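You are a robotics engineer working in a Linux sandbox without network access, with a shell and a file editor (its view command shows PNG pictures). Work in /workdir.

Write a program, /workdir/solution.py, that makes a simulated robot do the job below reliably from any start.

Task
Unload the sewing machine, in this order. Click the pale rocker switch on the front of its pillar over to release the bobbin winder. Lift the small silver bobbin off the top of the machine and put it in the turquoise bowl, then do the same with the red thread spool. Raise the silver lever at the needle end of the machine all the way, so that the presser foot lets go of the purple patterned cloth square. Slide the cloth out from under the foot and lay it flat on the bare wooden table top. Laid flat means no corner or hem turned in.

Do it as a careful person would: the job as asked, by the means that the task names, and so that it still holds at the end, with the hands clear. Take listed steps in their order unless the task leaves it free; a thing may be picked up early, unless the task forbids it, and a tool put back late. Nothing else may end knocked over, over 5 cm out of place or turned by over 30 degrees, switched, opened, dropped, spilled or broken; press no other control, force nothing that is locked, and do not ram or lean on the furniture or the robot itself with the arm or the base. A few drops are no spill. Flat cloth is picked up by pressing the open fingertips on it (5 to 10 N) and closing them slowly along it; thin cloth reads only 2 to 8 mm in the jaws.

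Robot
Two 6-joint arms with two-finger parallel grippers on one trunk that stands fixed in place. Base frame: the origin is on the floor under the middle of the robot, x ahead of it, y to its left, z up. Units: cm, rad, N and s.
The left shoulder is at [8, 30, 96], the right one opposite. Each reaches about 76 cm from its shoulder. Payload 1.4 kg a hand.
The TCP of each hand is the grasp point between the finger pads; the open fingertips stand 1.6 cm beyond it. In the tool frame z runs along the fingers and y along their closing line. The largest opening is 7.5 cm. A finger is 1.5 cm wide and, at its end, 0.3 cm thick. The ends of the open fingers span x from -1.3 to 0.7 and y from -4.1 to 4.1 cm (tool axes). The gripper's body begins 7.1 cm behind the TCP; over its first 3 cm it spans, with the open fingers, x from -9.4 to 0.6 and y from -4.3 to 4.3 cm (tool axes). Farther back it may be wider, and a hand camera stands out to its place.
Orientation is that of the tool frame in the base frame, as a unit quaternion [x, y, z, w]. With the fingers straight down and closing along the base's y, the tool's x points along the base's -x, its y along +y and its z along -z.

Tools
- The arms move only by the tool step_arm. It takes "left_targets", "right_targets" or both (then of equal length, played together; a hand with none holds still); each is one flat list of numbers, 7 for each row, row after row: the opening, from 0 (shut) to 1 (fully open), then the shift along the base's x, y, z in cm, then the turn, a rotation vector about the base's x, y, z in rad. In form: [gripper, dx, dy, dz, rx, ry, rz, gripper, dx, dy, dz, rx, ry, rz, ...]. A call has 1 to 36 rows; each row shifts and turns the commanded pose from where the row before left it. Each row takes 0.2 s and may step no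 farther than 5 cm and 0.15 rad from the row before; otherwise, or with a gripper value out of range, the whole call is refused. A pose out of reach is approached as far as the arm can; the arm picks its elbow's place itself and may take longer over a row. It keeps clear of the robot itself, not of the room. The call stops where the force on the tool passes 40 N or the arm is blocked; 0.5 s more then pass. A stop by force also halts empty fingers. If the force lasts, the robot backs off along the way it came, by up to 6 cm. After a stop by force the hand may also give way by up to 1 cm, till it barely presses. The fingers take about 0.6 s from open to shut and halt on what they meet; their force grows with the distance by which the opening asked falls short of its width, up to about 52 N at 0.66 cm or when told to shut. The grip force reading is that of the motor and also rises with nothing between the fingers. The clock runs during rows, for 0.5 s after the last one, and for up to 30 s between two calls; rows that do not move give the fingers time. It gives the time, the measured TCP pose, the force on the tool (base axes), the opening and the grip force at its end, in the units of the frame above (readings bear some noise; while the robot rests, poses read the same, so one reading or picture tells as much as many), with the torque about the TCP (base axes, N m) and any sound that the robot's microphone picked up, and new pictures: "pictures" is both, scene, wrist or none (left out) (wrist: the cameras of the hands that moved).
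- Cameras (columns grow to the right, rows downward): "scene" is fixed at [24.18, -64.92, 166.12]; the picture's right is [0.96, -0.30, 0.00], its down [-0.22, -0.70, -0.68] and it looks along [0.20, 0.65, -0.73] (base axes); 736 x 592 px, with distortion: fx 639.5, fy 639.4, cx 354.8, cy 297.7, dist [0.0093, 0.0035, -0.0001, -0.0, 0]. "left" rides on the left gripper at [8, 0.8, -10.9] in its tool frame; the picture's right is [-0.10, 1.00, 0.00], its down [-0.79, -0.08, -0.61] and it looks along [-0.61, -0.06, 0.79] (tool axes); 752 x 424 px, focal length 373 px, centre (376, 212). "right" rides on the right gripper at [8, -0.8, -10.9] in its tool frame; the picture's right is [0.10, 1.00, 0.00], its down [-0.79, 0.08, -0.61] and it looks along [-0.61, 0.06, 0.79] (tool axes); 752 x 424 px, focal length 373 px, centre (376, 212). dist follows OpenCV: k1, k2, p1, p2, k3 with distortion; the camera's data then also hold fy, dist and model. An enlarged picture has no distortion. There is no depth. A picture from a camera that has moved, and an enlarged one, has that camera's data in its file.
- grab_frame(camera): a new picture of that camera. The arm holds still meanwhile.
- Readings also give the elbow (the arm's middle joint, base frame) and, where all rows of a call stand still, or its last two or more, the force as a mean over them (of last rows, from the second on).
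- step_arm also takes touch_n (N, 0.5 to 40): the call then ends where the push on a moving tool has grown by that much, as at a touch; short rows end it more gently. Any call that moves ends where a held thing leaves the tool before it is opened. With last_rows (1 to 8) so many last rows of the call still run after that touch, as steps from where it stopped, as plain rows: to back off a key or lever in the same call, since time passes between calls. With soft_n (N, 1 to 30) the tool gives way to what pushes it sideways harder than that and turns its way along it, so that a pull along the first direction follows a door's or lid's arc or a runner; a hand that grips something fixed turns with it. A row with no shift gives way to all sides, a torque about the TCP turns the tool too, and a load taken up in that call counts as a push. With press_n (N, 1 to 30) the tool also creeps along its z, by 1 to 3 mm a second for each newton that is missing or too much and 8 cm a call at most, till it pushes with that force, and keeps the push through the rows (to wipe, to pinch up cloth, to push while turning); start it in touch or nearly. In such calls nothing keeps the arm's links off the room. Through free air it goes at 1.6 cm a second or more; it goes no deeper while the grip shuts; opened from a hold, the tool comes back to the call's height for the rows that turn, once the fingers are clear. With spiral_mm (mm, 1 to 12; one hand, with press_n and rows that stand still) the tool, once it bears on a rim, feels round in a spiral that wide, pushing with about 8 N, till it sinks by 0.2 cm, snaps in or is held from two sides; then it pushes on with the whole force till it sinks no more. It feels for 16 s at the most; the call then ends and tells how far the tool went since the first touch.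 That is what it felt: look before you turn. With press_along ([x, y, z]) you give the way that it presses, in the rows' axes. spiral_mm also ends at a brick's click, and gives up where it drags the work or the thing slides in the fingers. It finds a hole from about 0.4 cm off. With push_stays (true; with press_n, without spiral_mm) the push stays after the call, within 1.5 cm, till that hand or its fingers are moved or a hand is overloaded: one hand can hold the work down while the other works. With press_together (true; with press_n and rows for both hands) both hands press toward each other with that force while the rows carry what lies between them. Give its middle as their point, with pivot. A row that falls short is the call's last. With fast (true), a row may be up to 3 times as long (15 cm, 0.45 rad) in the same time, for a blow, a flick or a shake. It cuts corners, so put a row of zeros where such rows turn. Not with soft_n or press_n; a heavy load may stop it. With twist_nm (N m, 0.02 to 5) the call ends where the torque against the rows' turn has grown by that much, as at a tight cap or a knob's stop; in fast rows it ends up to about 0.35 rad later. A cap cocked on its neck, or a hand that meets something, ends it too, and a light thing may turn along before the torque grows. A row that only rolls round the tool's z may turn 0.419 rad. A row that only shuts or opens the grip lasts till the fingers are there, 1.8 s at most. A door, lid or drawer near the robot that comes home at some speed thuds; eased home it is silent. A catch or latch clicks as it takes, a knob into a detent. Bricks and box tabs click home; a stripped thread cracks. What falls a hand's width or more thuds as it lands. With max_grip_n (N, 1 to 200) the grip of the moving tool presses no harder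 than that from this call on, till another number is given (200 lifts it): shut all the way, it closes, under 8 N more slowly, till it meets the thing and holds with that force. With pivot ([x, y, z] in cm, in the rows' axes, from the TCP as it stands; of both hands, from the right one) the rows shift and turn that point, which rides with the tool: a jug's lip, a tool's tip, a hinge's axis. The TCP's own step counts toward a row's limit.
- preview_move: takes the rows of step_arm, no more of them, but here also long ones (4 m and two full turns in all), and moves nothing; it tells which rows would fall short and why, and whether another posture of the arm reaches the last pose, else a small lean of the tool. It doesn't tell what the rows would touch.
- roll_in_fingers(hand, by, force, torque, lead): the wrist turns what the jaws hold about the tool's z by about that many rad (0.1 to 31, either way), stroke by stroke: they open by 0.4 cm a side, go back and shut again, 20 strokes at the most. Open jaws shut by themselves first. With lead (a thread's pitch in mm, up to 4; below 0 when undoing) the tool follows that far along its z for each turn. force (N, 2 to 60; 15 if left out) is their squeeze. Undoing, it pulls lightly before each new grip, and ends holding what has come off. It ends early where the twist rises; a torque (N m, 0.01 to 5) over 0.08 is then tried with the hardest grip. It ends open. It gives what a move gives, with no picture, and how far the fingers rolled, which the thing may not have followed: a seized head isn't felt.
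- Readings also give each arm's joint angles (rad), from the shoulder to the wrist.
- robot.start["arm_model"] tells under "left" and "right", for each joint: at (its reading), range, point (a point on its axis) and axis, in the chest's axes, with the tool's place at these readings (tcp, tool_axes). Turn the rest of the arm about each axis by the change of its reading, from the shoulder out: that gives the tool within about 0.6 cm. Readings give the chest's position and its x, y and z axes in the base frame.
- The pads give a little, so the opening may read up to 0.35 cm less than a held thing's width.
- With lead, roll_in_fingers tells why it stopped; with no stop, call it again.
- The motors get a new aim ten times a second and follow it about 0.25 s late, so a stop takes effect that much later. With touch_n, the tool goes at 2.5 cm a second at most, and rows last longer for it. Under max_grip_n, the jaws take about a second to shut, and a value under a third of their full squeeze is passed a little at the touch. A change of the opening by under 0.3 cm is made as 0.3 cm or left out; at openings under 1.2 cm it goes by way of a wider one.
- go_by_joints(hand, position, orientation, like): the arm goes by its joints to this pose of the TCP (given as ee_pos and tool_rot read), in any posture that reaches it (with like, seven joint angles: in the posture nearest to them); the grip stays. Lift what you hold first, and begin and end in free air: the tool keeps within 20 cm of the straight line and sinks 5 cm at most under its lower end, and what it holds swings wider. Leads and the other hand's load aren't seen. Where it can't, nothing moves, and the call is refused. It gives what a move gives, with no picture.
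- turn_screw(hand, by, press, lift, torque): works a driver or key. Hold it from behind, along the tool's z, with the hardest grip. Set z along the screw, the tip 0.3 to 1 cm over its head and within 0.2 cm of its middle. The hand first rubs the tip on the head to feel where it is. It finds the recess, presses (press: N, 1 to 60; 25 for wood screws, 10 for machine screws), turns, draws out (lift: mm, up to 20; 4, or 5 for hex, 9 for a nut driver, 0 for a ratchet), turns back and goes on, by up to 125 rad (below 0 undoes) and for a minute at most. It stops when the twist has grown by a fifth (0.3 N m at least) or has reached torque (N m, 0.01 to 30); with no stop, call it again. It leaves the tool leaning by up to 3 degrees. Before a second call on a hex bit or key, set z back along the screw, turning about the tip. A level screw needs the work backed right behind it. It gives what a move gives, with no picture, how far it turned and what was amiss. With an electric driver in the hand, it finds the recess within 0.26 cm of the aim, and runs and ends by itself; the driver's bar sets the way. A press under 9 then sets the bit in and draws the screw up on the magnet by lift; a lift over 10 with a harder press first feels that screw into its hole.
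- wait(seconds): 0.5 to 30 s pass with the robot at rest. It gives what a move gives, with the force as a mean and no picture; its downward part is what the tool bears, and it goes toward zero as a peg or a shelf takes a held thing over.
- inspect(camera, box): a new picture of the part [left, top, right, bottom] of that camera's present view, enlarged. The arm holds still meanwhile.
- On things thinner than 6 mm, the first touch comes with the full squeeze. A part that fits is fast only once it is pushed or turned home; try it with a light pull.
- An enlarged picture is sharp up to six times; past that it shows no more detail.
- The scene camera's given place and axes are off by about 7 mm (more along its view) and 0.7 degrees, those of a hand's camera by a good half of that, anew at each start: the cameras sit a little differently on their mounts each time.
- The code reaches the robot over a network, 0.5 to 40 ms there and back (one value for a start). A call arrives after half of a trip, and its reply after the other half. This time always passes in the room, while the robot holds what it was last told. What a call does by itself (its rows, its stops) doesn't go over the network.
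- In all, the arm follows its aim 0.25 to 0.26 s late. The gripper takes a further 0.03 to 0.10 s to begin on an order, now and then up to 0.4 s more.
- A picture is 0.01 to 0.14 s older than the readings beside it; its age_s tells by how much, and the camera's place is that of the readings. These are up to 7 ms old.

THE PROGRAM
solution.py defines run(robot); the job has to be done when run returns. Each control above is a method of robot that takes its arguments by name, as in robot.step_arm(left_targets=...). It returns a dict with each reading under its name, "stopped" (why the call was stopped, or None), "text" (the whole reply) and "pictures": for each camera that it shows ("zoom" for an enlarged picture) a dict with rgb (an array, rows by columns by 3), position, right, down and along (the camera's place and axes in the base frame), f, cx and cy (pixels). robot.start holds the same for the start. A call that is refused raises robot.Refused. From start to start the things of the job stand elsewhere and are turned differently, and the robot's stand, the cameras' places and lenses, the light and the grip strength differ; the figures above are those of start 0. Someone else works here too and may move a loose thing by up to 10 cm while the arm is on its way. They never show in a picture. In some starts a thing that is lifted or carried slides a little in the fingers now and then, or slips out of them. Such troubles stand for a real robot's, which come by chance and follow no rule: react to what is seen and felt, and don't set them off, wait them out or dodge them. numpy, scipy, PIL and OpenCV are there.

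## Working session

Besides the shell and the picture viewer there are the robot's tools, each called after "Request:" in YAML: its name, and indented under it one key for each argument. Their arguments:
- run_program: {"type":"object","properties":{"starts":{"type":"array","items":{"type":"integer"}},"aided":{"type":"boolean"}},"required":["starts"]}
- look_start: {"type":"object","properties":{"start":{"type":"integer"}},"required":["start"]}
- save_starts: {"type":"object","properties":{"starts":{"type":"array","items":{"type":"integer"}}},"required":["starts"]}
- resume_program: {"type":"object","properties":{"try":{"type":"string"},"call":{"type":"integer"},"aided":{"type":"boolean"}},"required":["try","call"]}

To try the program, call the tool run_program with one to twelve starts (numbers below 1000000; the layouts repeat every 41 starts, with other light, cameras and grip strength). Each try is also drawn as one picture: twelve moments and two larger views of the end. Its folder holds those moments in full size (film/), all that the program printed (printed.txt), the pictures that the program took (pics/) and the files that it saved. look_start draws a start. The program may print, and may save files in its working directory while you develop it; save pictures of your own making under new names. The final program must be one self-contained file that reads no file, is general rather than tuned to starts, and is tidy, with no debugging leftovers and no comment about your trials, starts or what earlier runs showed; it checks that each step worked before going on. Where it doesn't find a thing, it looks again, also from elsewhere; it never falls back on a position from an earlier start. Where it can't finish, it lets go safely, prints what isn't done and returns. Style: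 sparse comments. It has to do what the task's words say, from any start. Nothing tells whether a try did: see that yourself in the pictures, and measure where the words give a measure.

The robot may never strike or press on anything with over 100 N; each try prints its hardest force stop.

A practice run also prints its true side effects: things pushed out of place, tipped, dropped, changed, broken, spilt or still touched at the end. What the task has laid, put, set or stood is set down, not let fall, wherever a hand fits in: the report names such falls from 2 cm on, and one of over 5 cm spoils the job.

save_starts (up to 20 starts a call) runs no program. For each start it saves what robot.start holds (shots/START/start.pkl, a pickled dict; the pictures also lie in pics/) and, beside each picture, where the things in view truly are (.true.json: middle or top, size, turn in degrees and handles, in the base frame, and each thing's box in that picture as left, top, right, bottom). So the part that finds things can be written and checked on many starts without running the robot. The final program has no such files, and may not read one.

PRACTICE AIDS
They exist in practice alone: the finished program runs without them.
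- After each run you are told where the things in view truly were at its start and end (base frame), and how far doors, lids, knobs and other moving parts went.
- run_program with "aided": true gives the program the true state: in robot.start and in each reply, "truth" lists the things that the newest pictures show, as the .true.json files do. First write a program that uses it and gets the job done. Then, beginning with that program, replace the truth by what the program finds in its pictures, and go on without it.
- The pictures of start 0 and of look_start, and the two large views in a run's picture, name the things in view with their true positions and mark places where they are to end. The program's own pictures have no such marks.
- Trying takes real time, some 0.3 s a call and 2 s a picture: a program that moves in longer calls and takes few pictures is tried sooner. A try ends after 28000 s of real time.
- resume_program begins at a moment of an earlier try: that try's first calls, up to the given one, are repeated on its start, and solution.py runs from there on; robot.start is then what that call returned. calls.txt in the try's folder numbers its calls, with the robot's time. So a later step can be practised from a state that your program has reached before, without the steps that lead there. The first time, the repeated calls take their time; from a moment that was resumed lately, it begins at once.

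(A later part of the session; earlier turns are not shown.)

```bash
cd /workdir; ls; ls src dev runs; wc -l src/* dev/*.py; cat src/a_vision.py
```

```text
dev
pics
runs
shots
solution.py
src
start0
view
dev:
F.pkl
common.py
fing0.py
fit.pkl
fit2.pkl
fit3.pkl
head0.py
joint.py
kin.py
model0.py
t1.py
t2.py
t3.py
t3b.py
t3c.py
t4.py
v0.py

runs:
002_start1
005_start0
006_start30
007_start4
007_start8

src:
a_vision.py
  424 src/a_vision.py
   34 dev/common.py
   11 dev/fing0.py
   29 dev/head0.py
   33 dev/joint.py
   36 dev/kin.py
   28 dev/model0.py
   16 dev/t1.py
   27 dev/t2.py
   44 dev/t3.py
   51 dev/t3b.py
   51 dev/t3c.py
    9 dev/t4.py
  207 dev/v0.py
 1000 total
"""Unload the sewing machine: rocker, bobbin, spool, lever, cloth.

Places are kept in the machine's frame: the origin is on the table under its
middle, x runs from the needle to the hand wheel, y from front to back, z up.
The hands are guided by fitting the machine's outline in their own cameras.
"""
import cv2
import numpy as np
from scipy.spatial import ConvexHull
from scipy.spatial.transform import Rotation
import pickle  #DEV

inv, norm = np.linalg.inv, np.linalg.norm
X, Y, Z = np.eye(3)
RNG = np.random.default_rng(0)

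TABLE_HEIGHT = 76.0
BED_TOP = 5.5
ROCKER = np.array([11.0, -4.0, 19.0])
ROCKER_TILT = 8.0
BOBBIN_CUP = np.array([12.5, 0.0, 25.0])
SPOOL_CUP = np.array([5.0, 0.0, 25.4])
LEVER = np.array([-16.3, 1.2, 16.0])
LEVER_DOWN = 50.0
FOOT = np.array([-13.0, 0.0, BED_TOP])
CLOTH_SIDE, CLOTH_THICK = 12.8, 0.7
BOWL_RADIUS, BOWL_HEIGHT, BOWL_FLOOR = 5.5, 5.1, 0.7


class Unfinished(Exception):
    pass


# ---------------------------------------------------------------- geometry

def turn(vector):
    return Rotation.from_rotvec(vector).as_matrix()


def rotvec(matrix):
    return Rotation.from_matrix(matrix).as_rotvec()


def pose(axes, place):
    result = np.eye(4)
    result[:3, :3], result[:3, 3] = axes, place
    return result


def shift(vector):
    return pose(np.eye(3), vector)


def apply(frame, points):
    return np.asarray(points, float) @ frame[:3, :3].T + frame[:3, 3]


def nudge(frame, change, pivot):
    spin = turn(change[3:])
    return pose(spin, pivot + change[:3] - spin @ pivot) @ frame


def offset(frame, origin, pivot):
    change = frame @ inv(origin)
    return np.r_[apply(change, pivot) - pivot, rotvec(change[:3, :3])]


def spread(cm, degrees):
    return np.diag(np.r_[np.broadcast_to(cm, 3), np.radians(np.broadcast_to(degrees, 3))] ** 2)


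def box(low, high, fillet=0.0):
    low, high = np.add(low, fillet), np.subtract(high, fillet)
    signs = np.array(np.meshgrid([-1, 1], [-1, 1], [-1, 1])).reshape(3, -1).T
    ways = (signs[1:] + 1) / 2
    ways /= norm(ways, axis=1)[:, None]
    return np.concatenate([np.where(s > 0, high, low) + fillet * s * (ways if fillet else ways[:1]) for s in signs])


def lathe(origin, axis, rings, count=24):
    side = np.cross(axis, Y if abs(axis[1]) < 0.9 else X)
    side /= norm(side)
    angle = np.arange(count)[:, None] * 2 * np.pi / count
    circle = np.cos(angle) * side + np.sin(angle) * np.cross(axis, side)
    return np.concatenate([np.add(origin, along * axis) + radius * circle for along, radius in rings])


class Part:
    """A convex solid of one stuff."""

    def __init__(self, stuff, points):
        self.stuff, self.points = stuff, np.asarray(points, float)
        hull = ConvexHull(self.points)
        faces = hull.equations
        self.planes = np.unique(faces.round(4), axis=0)
        face, corner = np.nonzero(hull.neighbors > np.arange(len(faces))[:, None])
        other = hull.neighbors[face, corner]
        bent = np.abs(faces[face] - faces[other]).max(1) > 1e-4
        face, corner, other = face[bent], corner[bent], other[bent]
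        self.ends = np.c_[hull.simplices[face, (corner + 1) % 3], hull.simplices[face, (corner + 2) % 3]]
        self.sides = faces[face], faces[other]

    def distance(self, points):
        return (points @ self.planes[:, :3].T + self.planes[:, 3]).max(1)

    def hit(self, eye, rays):
        rate = rays @ self.planes[:, :3].T
        run = -(self.planes @ np.r_[eye, 1]) / np.where(np.abs(rate) < 1e-9, 1e-9, rate)
        near = np.where(rate < 0, run, -np.inf).max(1)
        far = np.where(rate >= 0, run, np.inf).min(1)
        return np.where((near < far) & (near > 0), near, np.inf)

    def outline(self, eye, spacing):
        """Points on the silhouette as seen from eye, with their outward normals."""
        front, back = (side @ np.r_[eye, 1] > 0 for side in self.sides)
        a, b = self.points[self.ends[front != back].T]
        normal = np.cross(a - eye, b - eye)
        span = norm(normal, axis=1)
        normal *= (np.sign(((a - self.points.mean(0)) * normal).sum(1)) / span)[:, None]
        angle = np.arctan2(span, ((a - eye) * (b - eye)).sum(1))
        run = np.r_[0, np.cumsum(angle)]
        at = np.arange(spacing / 2, run[-1], spacing)
        i = np.searchsorted(run, at) - 1
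        return a[i] + (b[i] - a[i]) * ((at - run[i]) / angle[i])[:, None], normal[i]


# ------------------------------------------------------------------ shapes

def machine_body():
    def ring(x, z, radius):
        return lathe([x, 0, z], X, [(0, radius)])
    return [
        Part('wood', box([-21, -10.5, 0.05], [21, 10.5, 4.48], 0.8)),
        Part('enamel', box([-18.42, -8.45, 4.48], [18.42, 8.45, BED_TOP], 0.25)),
        Part('enamel', lathe([11, 0, 0], Z, [(5.4, 4.45), (9.4, 3.1)])),
        Part('enamel', lathe([11, 0, 0], Z, [(9.4, 3.22), (20.5, 3.42)])),
        Part('enamel', np.r_[ring(-12, 20.45, 2.74), ring(0, 20.87, 2.48)]),
        Part('enamel', np.r_[ring(0, 20.87, 2.48), ring(14.95, 20.47, 3.31)]),
        Part('enamel', box([-15.6, -2.46, 12.55], [-11.3, 2.46, 23.96], 1.0)),
        Part('chrome', lathe(SPOOL_CUP, Z, [(-1.62, 1.95), (0, 1.95)])),
        Part('chrome', lathe(BOBBIN_CUP, Z, [(-0.9, 1.43), (0, 1.43)])),
        Part('chrome', lathe([17.52, 0, 20.47], X, [(-0.7, 5.65), (-0.3, 6.15), (0.3, 6.15), (0.7, 5.65)], 32)),
        Part('plain', box([-14.7, -5.4, 17.3], [-12.3, -2.5, 19.7])),
        Part('plain', box([9.8, -6.3, 11.8], [12.2, -3.4, 14.2])),
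        Part('plain', lathe([0, 0, 14.5], X, [(21, 1.1), (28, 1.1)], 8)),
        Part('plain', box(FOOT + [-0.8, -1.6, 0.7], FOOT + [0.8, 1.6, 7.0])),
    ]


def rocker_shape(tilt):
    return [Part('white', box([-0.9, -0.62, -1.4], [0.9, 0.18, 1.4], 0.2) @ turn(X * np.radians(tilt)).T + ROCKER)]


def lever_axis(angle):
    return -X * np.cos(np.radians(angle)) - Z * np.sin(np.radians(angle))


def lever_shape(angle):
    return [Part('chrome', lathe(LEVER, lever_axis(angle), [(0, 0.39), (4.1, 0.39)], 12))]


def spool_shape():
    return [Part('red', lathe(SPOOL_CUP, Z, [(-0.8, 1.35), (2.78, 1.35)])),
            Part('cream', lathe(SPOOL_CUP, Z, [(2.78, 1.48), (3.2, 1.48)]))]


def bobbin_shape():
    return [Part('chrome', lathe(BOBBIN_CUP, Z, [(0.62, 1.03), (0.8, 1.03)]))]


def bowl_shape(place):
    rings = [(0, 2.6), (1.3, 3.8), (3.0, 4.85), (4.8, BOWL_RADIUS), (BOWL_HEIGHT, BOWL_RADIUS - 0.05)]
    return [Part('turquoise', lathe(place, Z, rings, 32))]


def finger_shapes(width):
    """Both fingers in the tool frame."""
    kink = [(0.75, -0.05, -1.28), (0.75, 0.6, -1.28), (-2.39, -0.05, -1.28), (-2.39, 0.05, -1.28)]
    tip = [(0.66, -0.05, 1.35), (0.66, 0.22, 1.35), (-0.33, -0.05, 1.35), (-1.34, -0.05, 0.37)]
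    root = [(0.82, -0.05, -5.22), (0.82, 2.17, -5.22), (0.58, 2.34, -6.14), (0.58, -0.05, -6.14),
            (-4.83, -0.05, -5.22), (-4.83, 0.45, -5.22)]
    return [Part('finger', (np.array(kink + end) + Y * width / 2) * [1, side, 1])
            for side in (-1, 1) for end in (tip, root)]


# ------------------------------------------------------------------ seeing

# How a stuff differs from what lies behind it, in lightness, blueness and redness.
ANY = (0, 0, 0)
CONTRAST = {
    'enamel': {'room': (-0.5, 2.5, 0), 'wood': (0, 1.6, 0), 'white': (-2, 0, 0), 'chrome': (-1, 1.5, 0)},
    'wood': {'room': (1.5, -1.5, 0)},
    'white': {'enamel': (2, 0, 0)},
    'red': {'room': (0, 0, 1.8), 'enamel': (0, 0, 1.8), 'chrome': (0, 0, 1.8), 'cream': (0, 0, 1.8)},
    'cream': {'room': (0.5, -3, 0), 'red': (0, 0, -1.8), 'enamel': (1.5, 0, 0)},
    'chrome': {'room': ANY, 'enamel': ANY, 'wood': ANY, 'red': (0, 0, -1.5)},
    'turquoise': {'room': (0, 0, -1.2), 'wood': (0, 0, -1.2), 'enamel': (0, 0, -1.5)},
    'finger': {'room': (-2, 0, 0)},
    'plain': {},
}


def colours(rgb):
    """Lightness, blueness and redness; shade and exposure leave the last two alone."""
    log = np.log(rgb + 6.0)
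    return np.stack([log.mean(-1), log[..., 2] - log[..., 0], log[..., 0] - log[..., 1]], -1)


class View:
    """A picture, with the camera's pose as given (base frame) and as fitted (frame)."""

    def __init__(self, picture):
        rgb = picture['rgb']
        self.f, self.centre = float(picture['f']), np.array([picture['cx'], picture['cy']]) - 0.5
        if picture.get('dist') is not None:
            ideal = np.array([[self.f, 0, self.centre[0]], [0, self.f, self.centre[1]], [0, 0, 1]])
            real = ideal.copy()
            real[1, 1] = picture.get('fy', self.f)
            rgb = cv2.undistort(rgb, real, np.array(picture['dist'], float), None, ideal)
        axes = np.c_[picture['right'], picture['down'], picture['along']]
        self.given = pose(turn(rotvec(axes)), picture['position'])
        self.frame = self.given
        self.rgb = cv2.GaussianBlur(rgb.astype(np.float32), (0, 0), 0.8)
        self.size = np.array(rgb.shape[1::-1])
        self.free = np.ones(rgb.shape[:2], np.uint8)
        self.raw = rgb  #DEV

    def project(self, points, frame=None):
        frame = self.frame if frame is None else frame
        local = (np.asarray(points, float) - frame[:3, 3]) @ frame[:3, :3]
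        return self.centre + self.f * local[..., :2] / np.maximum(local[..., 2:], 1e-3)

    def rays(self, pixels):
        flat = (np.atleast_2d(pixels) - self.centre) / self.f
        return np.c_[flat, np.ones(len(flat))] @ self.frame[:3, :3].T

    def on_level(self, pixels, height):
        rays, eye = self.rays(pixels), self.frame[:3, 3]
        return eye + rays * (height - eye[2]) / np.minimum(rays[:, 2:], -1e-3)

    def pick(self, image, pixels):
        index = np.clip(pixels, 0, self.size - 1).round().astype(int)
        return image[index[..., 1], index[..., 0]]

    def usable(self, pixels, margin=3):
        inside = ((pixels > margin) & (pixels < self.size - 1 - margin)).all(-1)
        return inside & (self.pick(self.free, pixels) > 0)

    def cover(self, solids, frame=None, grow=4):
        mask = np.zeros_like(self.free)
        for points in solids:
            pixels = np.clip(self.project(points, frame), -5000, 5000).astype(np.int32)
            cv2.fillConvexPoly(mask, cv2.convexHull(pixels), 1)
        return cv2.dilate(mask, np.ones((2 * grow + 1,) * 2, np.uint8)) > 0

    def purple(self):
        tone = colours(self.rgb)
        return tone[..., 2] + tone[..., 1] / 2

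    def blobs(self, mask, join=3, least=20):
        mask = cv2.morphologyEx((mask & (self.free > 0)).astype(np.uint8), cv2.MORPH_CLOSE,
                                cv2.getStructuringElement(cv2.MORPH_ELLIPSE, (join, join)))
        count, labels, stats, _ = cv2.connectedComponentsWithStats(mask)
        order = sorted(range(1, count), key=lambda i: -stats[i, 4])[:12]
        return [np.argwhere(labels == i)[:, ::-1].astype(float) for i in order if stats[i, 4] >= least]


class Edges:
    """The visible outline of some parts, and what the picture shows across it."""

    def __init__(self, view, frame, parts, others=(), step=5):
        self.view, self.frame, eye = view, frame, frame[:3, 3]
        found = [part.outline(eye, step / view.f) for part in parts]
        points, normals = (np.concatenate(column) for column in zip(*found))
        owner = np.repeat(np.arange(len(parts)), [len(f[0]) for f in found])
        keep = ((points - eye) @ frame[:3, 2] > 2) & view.usable(view.project(points, frame))
        points, normals, owner = points[keep], normals[keep], owner[keep]
        solids, count = list(parts) + list(others), len(points)
        far = norm(points - eye, axis=1)
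        aside = normals * (1.5 * far / view.f)[:, None]
        depth = np.array([solid.hit(eye, np.r_[points - aside, points + aside] - eye) for solid in solids])
        first = np.where(np.isfinite(depth.min(0)), depth.argmin(0), -1)
        stuffs = [solid.stuff for solid in solids] + ['room']
        contrast = [CONTRAST[stuffs[i]].get(stuffs[j]) for i, j in zip(owner, first[count:])]
        keep = (first[:count] == owner) & (depth.min(0)[count:] > 1 - 0.6 / far)
        keep &= np.array([c is not None for c in contrast], bool)
        self.points = points[keep]
        self.contrast = np.array([c for c, k in zip(contrast, keep) if k], np.float32).reshape(-1, 3)
        across = normals[keep] @ frame[:3, :2]
        self.across = across / norm(across, axis=1)[:, None]
        self.pixels = view.project(self.points, frame)

    def __len__(self):
        return len(self.points)

    def evidence(self, reach):
        steps = np.arange(-reach - 2, reach + 3)[:, None]
        line = self.pixels[:, None] + steps * self.across[:, None]
        along = (self.across[:, ::-1] * [1, -1])[:, None]
        profile = np.mean([cv2.remap(self.view.rgb, (line + k * along).astype(np.float32), None, cv2.INTER_LINEAR,
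                                     borderMode=cv2.BORDER_REPLICATE) for k in (-2, 0, 2)], 0)
        tone = colours(profile)
        change = tone[:, :-4] - tone[:, 4:]
        strength = (change * self.contrast[:, None]).sum(-1)
        unsigned = ~self.contrast.any(1)
        strength[unsigned] = 0.7 * norm(change[unsigned], axis=-1)
        return np.tanh(np.maximum(strength, 0)) * self.view.usable(line[:, 2:-2], 1), profile

    def match(self, reach):
        """How far off the true edge lies at each point, and how strong it is."""
        strength, profile = self.evidence(reach)
        steps, rows = np.arange(-reach, reach + 1), np.arange(len(self))
        best = (strength * np.exp(-0.6 * (steps / reach) ** 2)).argmax(1)
        piece = profile[rows[:, None], np.clip(best[:, None] + np.arange(-1, 6), 0, profile.shape[1] - 1)]
        slope = (np.diff(piece, axis=1) * (piece[:, -1] - piece[:, 0])[:, None]).sum(-1)
        slope = np.maximum(slope, 0) ** 2 + 1e-6
        return steps[best] + slope @ np.arange(-2.5, 3) / slope.sum(1), strength[rows, best]

    def jacobian(self, pivot):
        axes = self.frame[:3, :3]
        local = (self.points - self.frame[:3, 3]) @ axes
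        depthwise = -(self.across * local[:, :2]).sum(1) / local[:, 2]
        gain = self.view.f / local[:, 2:] * np.c_[self.across, depthwise] @ axes.T
        return -np.c_[gain, np.cross(self.points - pivot, gain)]

    def support(self, reach=3):
        if len(self) < 8:
            return 0.0
        miss, strength = self.match(reach)
        return float(np.mean((np.abs(miss) < 0.6 * reach) & (strength > 0.3)))


def rough_fit(edges, prior, pivot):
    """The best of many camera poses drawn from the prior."""
    root = np.linalg.cholesky(prior)
    gain = edges.jacobian(pivot) @ root
    reach = int(np.clip(3 * np.percentile(norm(gain, axis=1), 80), 6, 90))
    strength = edges.evidence(reach)[0].astype(np.float32)
    rows, best = np.arange(len(edges)), np.zeros((1, 6))
    for scale, count in ((1.0, 6000), (0.3, 3000), (0.12, 2000), (0.05, 1000)):
        blur = max(1.0, scale * reach / 18)
        wide = cv2.GaussianBlur(cv2.dilate(strength, np.ones((1, 2 * int(blur / 2) + 1))), (0, 1), blur)
        wide = np.pad(wide - 0.5 * wide.mean(1, keepdims=True), ((0, 0), (1, 1)))
        tries = np.r_[best, best[RNG.integers(len(best), size=count)] + scale * RNG.standard_normal((count, 6))]
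        index = np.clip((tries @ gain.T).round().astype(int) + reach + 1, 0, 2 * reach + 2)
        score = wide[rows, index].mean(1) - 0.003 * (tries ** 2).sum(1)
        best = tries[np.argsort(-score)[:max(6, int(40 * scale))]]
    return nudge(edges.frame, root @ best[0], pivot)


def fit(shots, guess, prior, pivot, others=()):
    """The camera pose at which the parts lie on their edges in (view, parts) shots, and the share that do."""
    def outlines(frame, step=5):
        found = [Edges(view, frame, parts, others, step) for view, parts in shots]
        return [edges for edges in found if len(edges) >= 8]

    frame, weight_of_prior = guess, inv(prior)
    for edges in outlines(guess, 7)[:1]:
        frame = rough_fit(edges, prior, pivot)
    for reach in (10, 6, 4, 3):
        found = outlines(frame)
        if not found:
            return guess, 0.0
        miss, strength = np.concatenate([edges.match(reach) for edges in found], 1)
        gain = np.concatenate([edges.jacobian(pivot) for edges in found])
        pull, change, noise = weight_of_prior @ offset(frame, guess, pivot), np.zeros(6), reach / 3
        for _ in range(6):
            weight = strength ** 2 / (1 + ((miss - gain @ change) / noise) ** 2) ** 2 / (8 * noise ** 2)
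            change = np.linalg.solve(gain.T @ (gain * weight[:, None]) + weight_of_prior,
                                     gain.T @ (weight * miss) - pull)
        frame = nudge(frame, change, pivot)
    return frame, float(np.mean((np.abs(miss - gain @ change) < 1.5) & (strength > 0.3)))


def machine_candidates(view):
    """Likely poses of the machine in the base frame, from where its colours lie."""
    tone = colours(cv2.GaussianBlur(view.rgb, (0, 0), 2))
    blue = tone[..., 1] - np.percentile(tone[..., 1], 60)
    dark = tone[..., 0] < np.percentile(tone[..., 0], 85)
    maps = {'enamel': np.clip(blue / 0.3, -1, 1) * dark, 'wood': np.clip(-blue - 0.3, -1, 1),
            'cloth': 1.5 * np.clip(cv2.GaussianBlur(view.purple(), (0, 0), 3) / 0.3 - 0.5, 0, 1)}
    marks = {
        'enamel': [(x, 0, 20.5) for x in range(-13, 14, 3)] + [(11, 0, z) for z in (8, 11, 14, 17)]
        + [(x, y, BED_TOP) for x in (-2, 3, 16) for y in (-6, 6)] + [(-13.5, 0, 15)],
        'wood': [(x, y, 3.5) for x in range(-18, 19, 6) for y in (-9.8, 9.8)]
        + [(x, y, 3.5) for x in (-20, 20) for y in (-5, 0, 5)],
        'cloth': [FOOT + (x, y, 0.5) for x in (-3, 1, 5) for y in (-6, -2, 2)] + [SPOOL_CUP + Z * 1.4] * 2}
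    places = np.array(np.meshgrid(np.arange(20, 100, 2), np.arange(-70, 70, 2), [TABLE_HEIGHT])).reshape(3, -1).T
    found = []
    for yaw in np.radians(np.arange(0, 360, 5)):
        score = 0
        for name, points in marks.items():
            pixels = view.project(places[:, None] + np.array(points) @ turn(Z * yaw).T, view.given)
            score = score + (view.pick(maps[name], pixels) * view.usable(pixels)).mean(1)
        found.append((score.max(), pose(turn(Z * yaw), places[score.argmax()])))
    return [frame for _, frame in sorted(found, key=lambda item: -item[0])[:4]]


def find_machine(view, parts):
    """The machine's pose in the base frame, or None; also sets the view's frame."""
    prior = spread([2, 2, 1], [0.8, 0.8, 4])
    fits = [fit([(view, parts)], inv(frame) @ view.given, prior, Z * 10) for frame in machine_candidates(view)]
    frame, support = max(fits, key=lambda item: item[1])
    view.support = support  #DEV
    if support < 0.5 or len(Edges(view, frame, parts)) < 60:
        return None
    view.frame, seen = frame, view.given @ inv(frame)
    return pose(turn(Z * np.arctan2(seen[1, 0], seen[0, 0])), np.r_[seen[:2, 3], TABLE_HEIGHT])


def find_bowl(view, machine):
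    """The middle of the bowl's foot, or None."""
    found = []
    for pixels in view.blobs(colours(view.rgb)[..., 2] < -0.6, 5, 150)[:4]:
        points = view.on_level(pixels, 0.7 * BOWL_HEIGHT)
        place = np.r_[np.median(points[:, :2], 0), 0]
        if norm(place) > 60 or not 1.2 < points[:, :2].std(0).max() < 8:
            continue
        parts = bowl_shape(place)
        frame, support = fit([(view, parts)], view.frame, spread([2, 2, 0.1], 0.2), place, machine)
        seen = len(Edges(view, frame, parts, machine)) * 5 / view.f * norm(place - frame[:3, 3])
        if support > 0.6 and seen > 12:
            found.append((support * seen, apply(view.frame @ inv(frame), place) * [1, 1, 0]))
    return max(found, key=lambda item: item[0])[1] if found else None
```

```bash
cd /workdir; cat dev/common.py dev/kin.py dev/head0.py dev/t4.py; cat solution.py | tail -60
```

```text
import pickle, json, numpy as np, cv2
def load(s):
    d=pickle.load(open(f'/workdir/shots/{s}/start.pkl','rb'))
    t={}
    for c in ('left','right','scene'):
        for th in json.load(open(f'/workdir/shots/{s}/pics/000_{c}.true.json'))['things']:
            t[th['name']]=th
    return d,t
def save(name,rgb):
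    cv2.imwrite('/workdir/view/'+name,rgb[...,::-1])
def grid(ims,cols):
    h=max(i.shape[0] for i in ims); w=max(i.shape[1] for i in ims)
    rows=(len(ims)+cols-1)//cols
    out=np.zeros((rows*h,cols*w,3),np.uint8)
    for k,i in enumerate(ims):
        out[k//cols*h:k//cols*h+i.shape[0],k%cols*w:k%cols*w+i.shape[1]]=i
    return out
def label(im,s):
    im=np.ascontiguousarray(im); cv2.putText(im,str(s),(4,16),0,0.55,(255,255,0),2); return im
def mframe(t):
    """machine origin (x,y) and yaw from truth"""
    c=t['bobbin winder clutch'] if 'bobbin winder clutch' in t else None
    sp=t.get('red thread spool')
    if 'sewing machine' in t: m=t['sewing machine']; return np.array(m['centre'][:2]),np.radians(m['yaw'])
    if 'mending table' in t:
        tb=t['mending table']; yaw=np.radians(tb['yaw']); u=np.array([np.cos(yaw),np.sin(yaw)]); v=np.array([-u[1],u[0]])
        return np.array(tb['top'][:2])+36*u-0.9*v,yaw
def tom(p,o,yaw):
    u=np.array([np.cos(yaw),np.sin(yaw)]); v=np.array([-u[1],u[0]]); d=np.array(p[:2])-o
    return np.round([d@u,d@v,p[2]],1).tolist()
def proj(pic,P):
    d=np.atleast_2d(P)-pic['position']; z=d@pic['along']
    return np.c_[pic['cx']+pic['f']*(d@pic['right'])/z,pic['cy']+pic['f']*(d@pic['down'])/z]
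def gam(im,g=0.7): return (255*(im/255.)**g).astype(np.uint8)
import numpy as np
from scipy.spatial.transform import Rotation as Rot
from scipy.optimize import least_squares
J=[0,1,3,4,5,6]
def rod(a,t):
    K=np.array([[0,-a[2],a[1]],[a[2],0,-a[0]],[-a[1],a[0],0]]); return np.eye(3)+np.sin(t)*K+(1-np.cos(t))*K@K
class Kin:
    def __init__(s,start,hand):
        m=start['arm_model'][hand]; c=np.array(start['chest position'])
        s.at=np.array(m['at'])[J]; s.lo,s.hi=np.array(m['range'])[J].T
        s.pt=np.array(m['point'])[J]+c; s.ax=np.array(m['axis'])[J]; s.ax/=np.linalg.norm(s.ax,axis=1)[:,None]
        s.tcp=np.array(m['tcp'])+c; s.R0=Rot.from_matrix(np.array(m['tool_axes']).T).as_matrix()
    def fk(s,q,full=False):
        R=np.eye(3); t=np.zeros(3); P=[];A=[]
        for i in range(6):
            P.append(R@s.pt[i]+t); A.append(R@s.ax[i])
            Ri=rod(s.ax[i],q[i]-s.at[i]); t=t+R@(s.pt[i]-Ri@s.pt[i]); R=R@Ri
        if full: return R@s.tcp+t,R@s.R0,np.array(P),np.array(A)
        return R@s.tcp+t,R@s.R0
    def ik(s,p,R,q0=None,it=60):
        q=(s.at if q0 is None else q0).copy()
        for _ in range(it):
            pp,RR,P,A=s.fk(q,True)
            e=np.r_[p-pp,20*Rot.from_matrix(R@RR.T).as_rotvec()]
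            if np.linalg.norm(e)<0.01: break
            Jm=np.r_[np.cross(A,pp-P).T,20*A.T]
            dq=np.linalg.solve(Jm.T@Jm+1.0*np.eye(6),Jm.T@e)
            dq*=min(1,0.4/np.abs(dq).max())
            q=np.clip(q+dq,s.lo,s.hi)
        return q,np.linalg.norm(e)
def toolR(az,pitch,roll=0):
    """fingers toward azimuth az, pitch below level (deg); roll about the fingers"""
    az,pitch,roll=np.radians([az,pitch,roll])
    z=np.array([np.cos(az)*np.cos(pitch),np.sin(az)*np.cos(pitch),-np.sin(pitch)])
    y=np.array([-np.sin(az),np.cos(az),0]); x=np.cross(y,z)
    return np.c_[x,y,z]@rod([0,0,1],roll)
import numpy as np, pickle
from scipy.spatial.transform import Rotation as Rot
def rod(a,t): return Rot.from_rotvec(np.array(a,float)*t).as_matrix()
def toolR(az,pitch,roll=0):
    az,pitch,roll=np.radians([az,pitch,roll])
    z=np.array([np.cos(az)*np.cos(pitch),np.sin(az)*np.cos(pitch),-np.sin(pitch)])
    y=np.array([-np.sin(az),np.cos(az),0]); x=np.cross(y,z)
    return np.c_[x,y,z]@rod([0,0,1],roll)
class X:
    def __init__(s,robot):
        s.robot=robot; st=robot.start; s.last=st
        s.cmd={h:[np.array(st[h+'_ee_pos']),Rot.from_quat(st[h+'_tool_rot']).as_matrix()] for h in('left','right')}
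        s.log=[]
    def move(s,h,p,R,g=1.0):
        cmd=s.cmd
        dp=np.array(p)-cmd[h][0]; dr=Rot.from_matrix(R@cmd[h][1].T).as_rotvec()
        n=int(max(1,np.ceil(np.linalg.norm(dp)/3),np.ceil(np.linalg.norm(dr)/0.12)))
        r=s.robot.step_arm(**{h+'_targets':([g]+list(dp/n)+list(dr/n))*n+[g,0,0,0,0,0,0]*4})
        cmd[h]=[np.array(p),R]; s.last=r
        Rm=Rot.from_quat(r[h+'_tool_rot']).as_matrix()
        print(h,'err',np.round(np.array(r[h+'_ee_pos'])-p,2),np.round(np.degrees(Rot.from_matrix(Rm@R.T).as_rotvec()),1),r['stopped'],r[h+'_contact_force'],r[h+'_grip_width'])
        return r
    def shot(s,h,boxes=(),full=True):
        st={k:v for k,v in s.last.items() if k not in('pictures','truth')}
        if full:
            r=s.robot.grab_frame(camera=h); s.log.append(dict(cam=h,pic=r['pictures'][h],st=st,truth=r.get('truth')))
        for b in boxes:
            r=s.robot.inspect(camera=h,box=[int(x) for x in b]); s.log.append(dict(cam=h,pic=r['pictures']['zoom'],st=st,truth=r.get('truth')))
    def done(s): pickle.dump(s.log,open('log.pkl','wb'))
import sys,time; sys.path.insert(0,'/workdir/src')
from common import *; from a_vision import *
parts=machine_body()+rocker_shape(8)+spool_shape()+lever_shape(50)
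for s in list(range(42))+[64,71]:
    d,t=load(s); o,yaw=mframe(t); v=View(d['pictures']['scene']); t0=time.process_time()
    M=find_machine(v,parts)
    if M is None: print(s,'FAIL',v.support); continue
    b=find_bowl(v,parts)
    print(s,'q %.2f'%v.support,(M[:2,3]-o).round(1),'%.1f'%np.degrees(np.arctan2(M[1,0],M[0,0])-yaw),'bowl',None if b is None else (b-tom(t['turquoise bowl']['centre'],o,yaw))[:2].round(1),'%.1fs'%(time.process_time()-t0), d['left_ee_pos'][:2],d['right_ee_pos'])
import numpy as np, pickle
from scipy.spatial.transform import Rotation as Rot
def rod(a,t): return Rot.from_rotvec(np.array(a,float)*t).as_matrix()
def toolR(az,pitch,roll=0):
    az,pitch,roll=np.radians([az,pitch,roll])
    z=np.array([np.cos(az)*np.cos(pitch),np.sin(az)*np.cos(pitch),-np.sin(pitch)])
    y=np.array([-np.sin(az),np.cos(az),0]); x=np.cross(y,z)
    return np.c_[x,y,z]@rod([0,0,1],roll)
class X:
    def __init__(s,robot):
        s.robot=robot; st=robot.start; s.last=st
        s.cmd={h:[np.array(st[h+'_ee_pos']),Rot.from_quat(st[h+'_tool_rot']).as_matrix()] for h in('left','right')}
        s.log=[]
    def move(s,h,p,R,g=1.0):
        cmd=s.cmd
        dp=np.array(p)-cmd[h][0]; dr=Rot.from_matrix(R@cmd[h][1].T).as_rotvec()
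        n=int(max(1,np.ceil(np.linalg.norm(dp)/3),np.ceil(np.linalg.norm(dr)/0.12)))
        r=s.robot.step_arm(**{h+'_targets':([g]+list(dp/n)+list(dr/n))*n+[g,0,0,0,0,0,0]*4})
        cmd[h]=[np.array(p),R]; s.last=r
        Rm=Rot.from_quat(r[h+'_tool_rot']).as_matrix()
        print(h,'err',np.round(np.array(r[h+'_ee_pos'])-p,2),np.round(np.degrees(Rot.from_matrix(Rm@R.T).as_rotvec()),1),r['stopped'],r[h+'_contact_force'],r[h+'_grip_width'])
        return r
    def shot(s,h,boxes=(),full=True):
        st={k:v for k,v in s.last.items() if k not in('pictures','truth')}
        if full:
            r=s.robot.grab_frame(camera=h); s.log.append(dict(cam=h,pic=r['pictures'][h],st=st,truth=r.get('truth')))
        for b in boxes:
            r=s.robot.inspect(camera=h,box=[int(x) for x in b]); s.log.append(dict(cam=h,pic=r['pictures']['zoom'],st=st,truth=r.get('truth')))
    def done(s): pickle.dump(s.log,open('log.pkl','wb'))
def run(robot):
    x=X(robot)
    t={th['name']:th for th in robot.start['truth']} if isinstance(robot.start['truth'],list) else {th['name']:th for th in robot.start['truth']['things']}
    m=t['sewing machine']; yaw=np.radians(m['yaw']); o=np.r_[m['centre'][:2],0]
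    u=np.array([np.cos(yaw),np.sin(yaw),0]); v=np.array([-u[1],u[0],0]); V=m['yaw']+90
    W=lambda a,b,c:o+a*u+b*v+np.array([0,0,c])
    x.move('left',[39.8,30,104],toolR(0,90)); x.move('right',[39.8,-30,104],toolR(0,90))
    x.move('left',[30,40,108],toolR(10,70)); x.move('right',[28,-50,104],toolR(-40,70))
    pic=robot.start['pictures']['scene']
    def box(P,r):
        d=P-pic['position']; z=d@pic['along']; c=np.array([pic['cx']+pic['f']*(d@pic['right'])/z,pic['cy']+pic['f']*(d@pic['down'])/z])
        w=r*pic['f']/z; h=w*0.8
        c=np.clip(c,[w,h],[736-w,592-h]); return [c[0]-w,c[1]-h,c[0]+w,c[1]+h]
    x.shot('scene',[box(W(2,0,88),29),box(W(11,0,96),12),box(W(-14,0,89),12)])
    for p,az,pt,g in ((W(0,-24,104),0,60,1),(W(2,-24,96),0,40,1),(W(10,-14,97),-15,35,0),(W(10.5,-9.5,96.5),-15,25,0),(W(9,-10,104),-28,25,0.5),(W(10,-6,104),-28,12,0.5),(W(11.5,-2,105),-28,5,0.5),(W(3,-7,106),-22,25,0.7),(W(5,-15,106),-22,45,0.7),(W(8,-20,92),-35,70,0.4),(W(8,-20,86),-35,70,0.4),(W(-10,-18,92),-8,55,0.5),(W(-12,-12,88),-8,40,0.5),(W(-10,-22,104),-8,55,1)):
        x.move('right',p,toolR(V+az,pt),g); x.shot('right')
    x.move('right',[28,-50,104],toolR(-40,70))
    for p,az,pt,g in ((W(-30,-6,104),-70,60,1),(W(-27,-4,94),-65,45,0),(W(-23,-2,90),-60,30,0),(W(-23,-10,90),-70,50,0.5),(W(-22,-9,86),-80,40,0.5),(W(-32,-12,84),-80,70,0.5),(W(-25,-3,106),-75,40,1),(W(-15,-3,110),-75,40,1)):
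        x.move('left',p,toolR(V+az,pt),g); x.shot('left')
    x.done()
```

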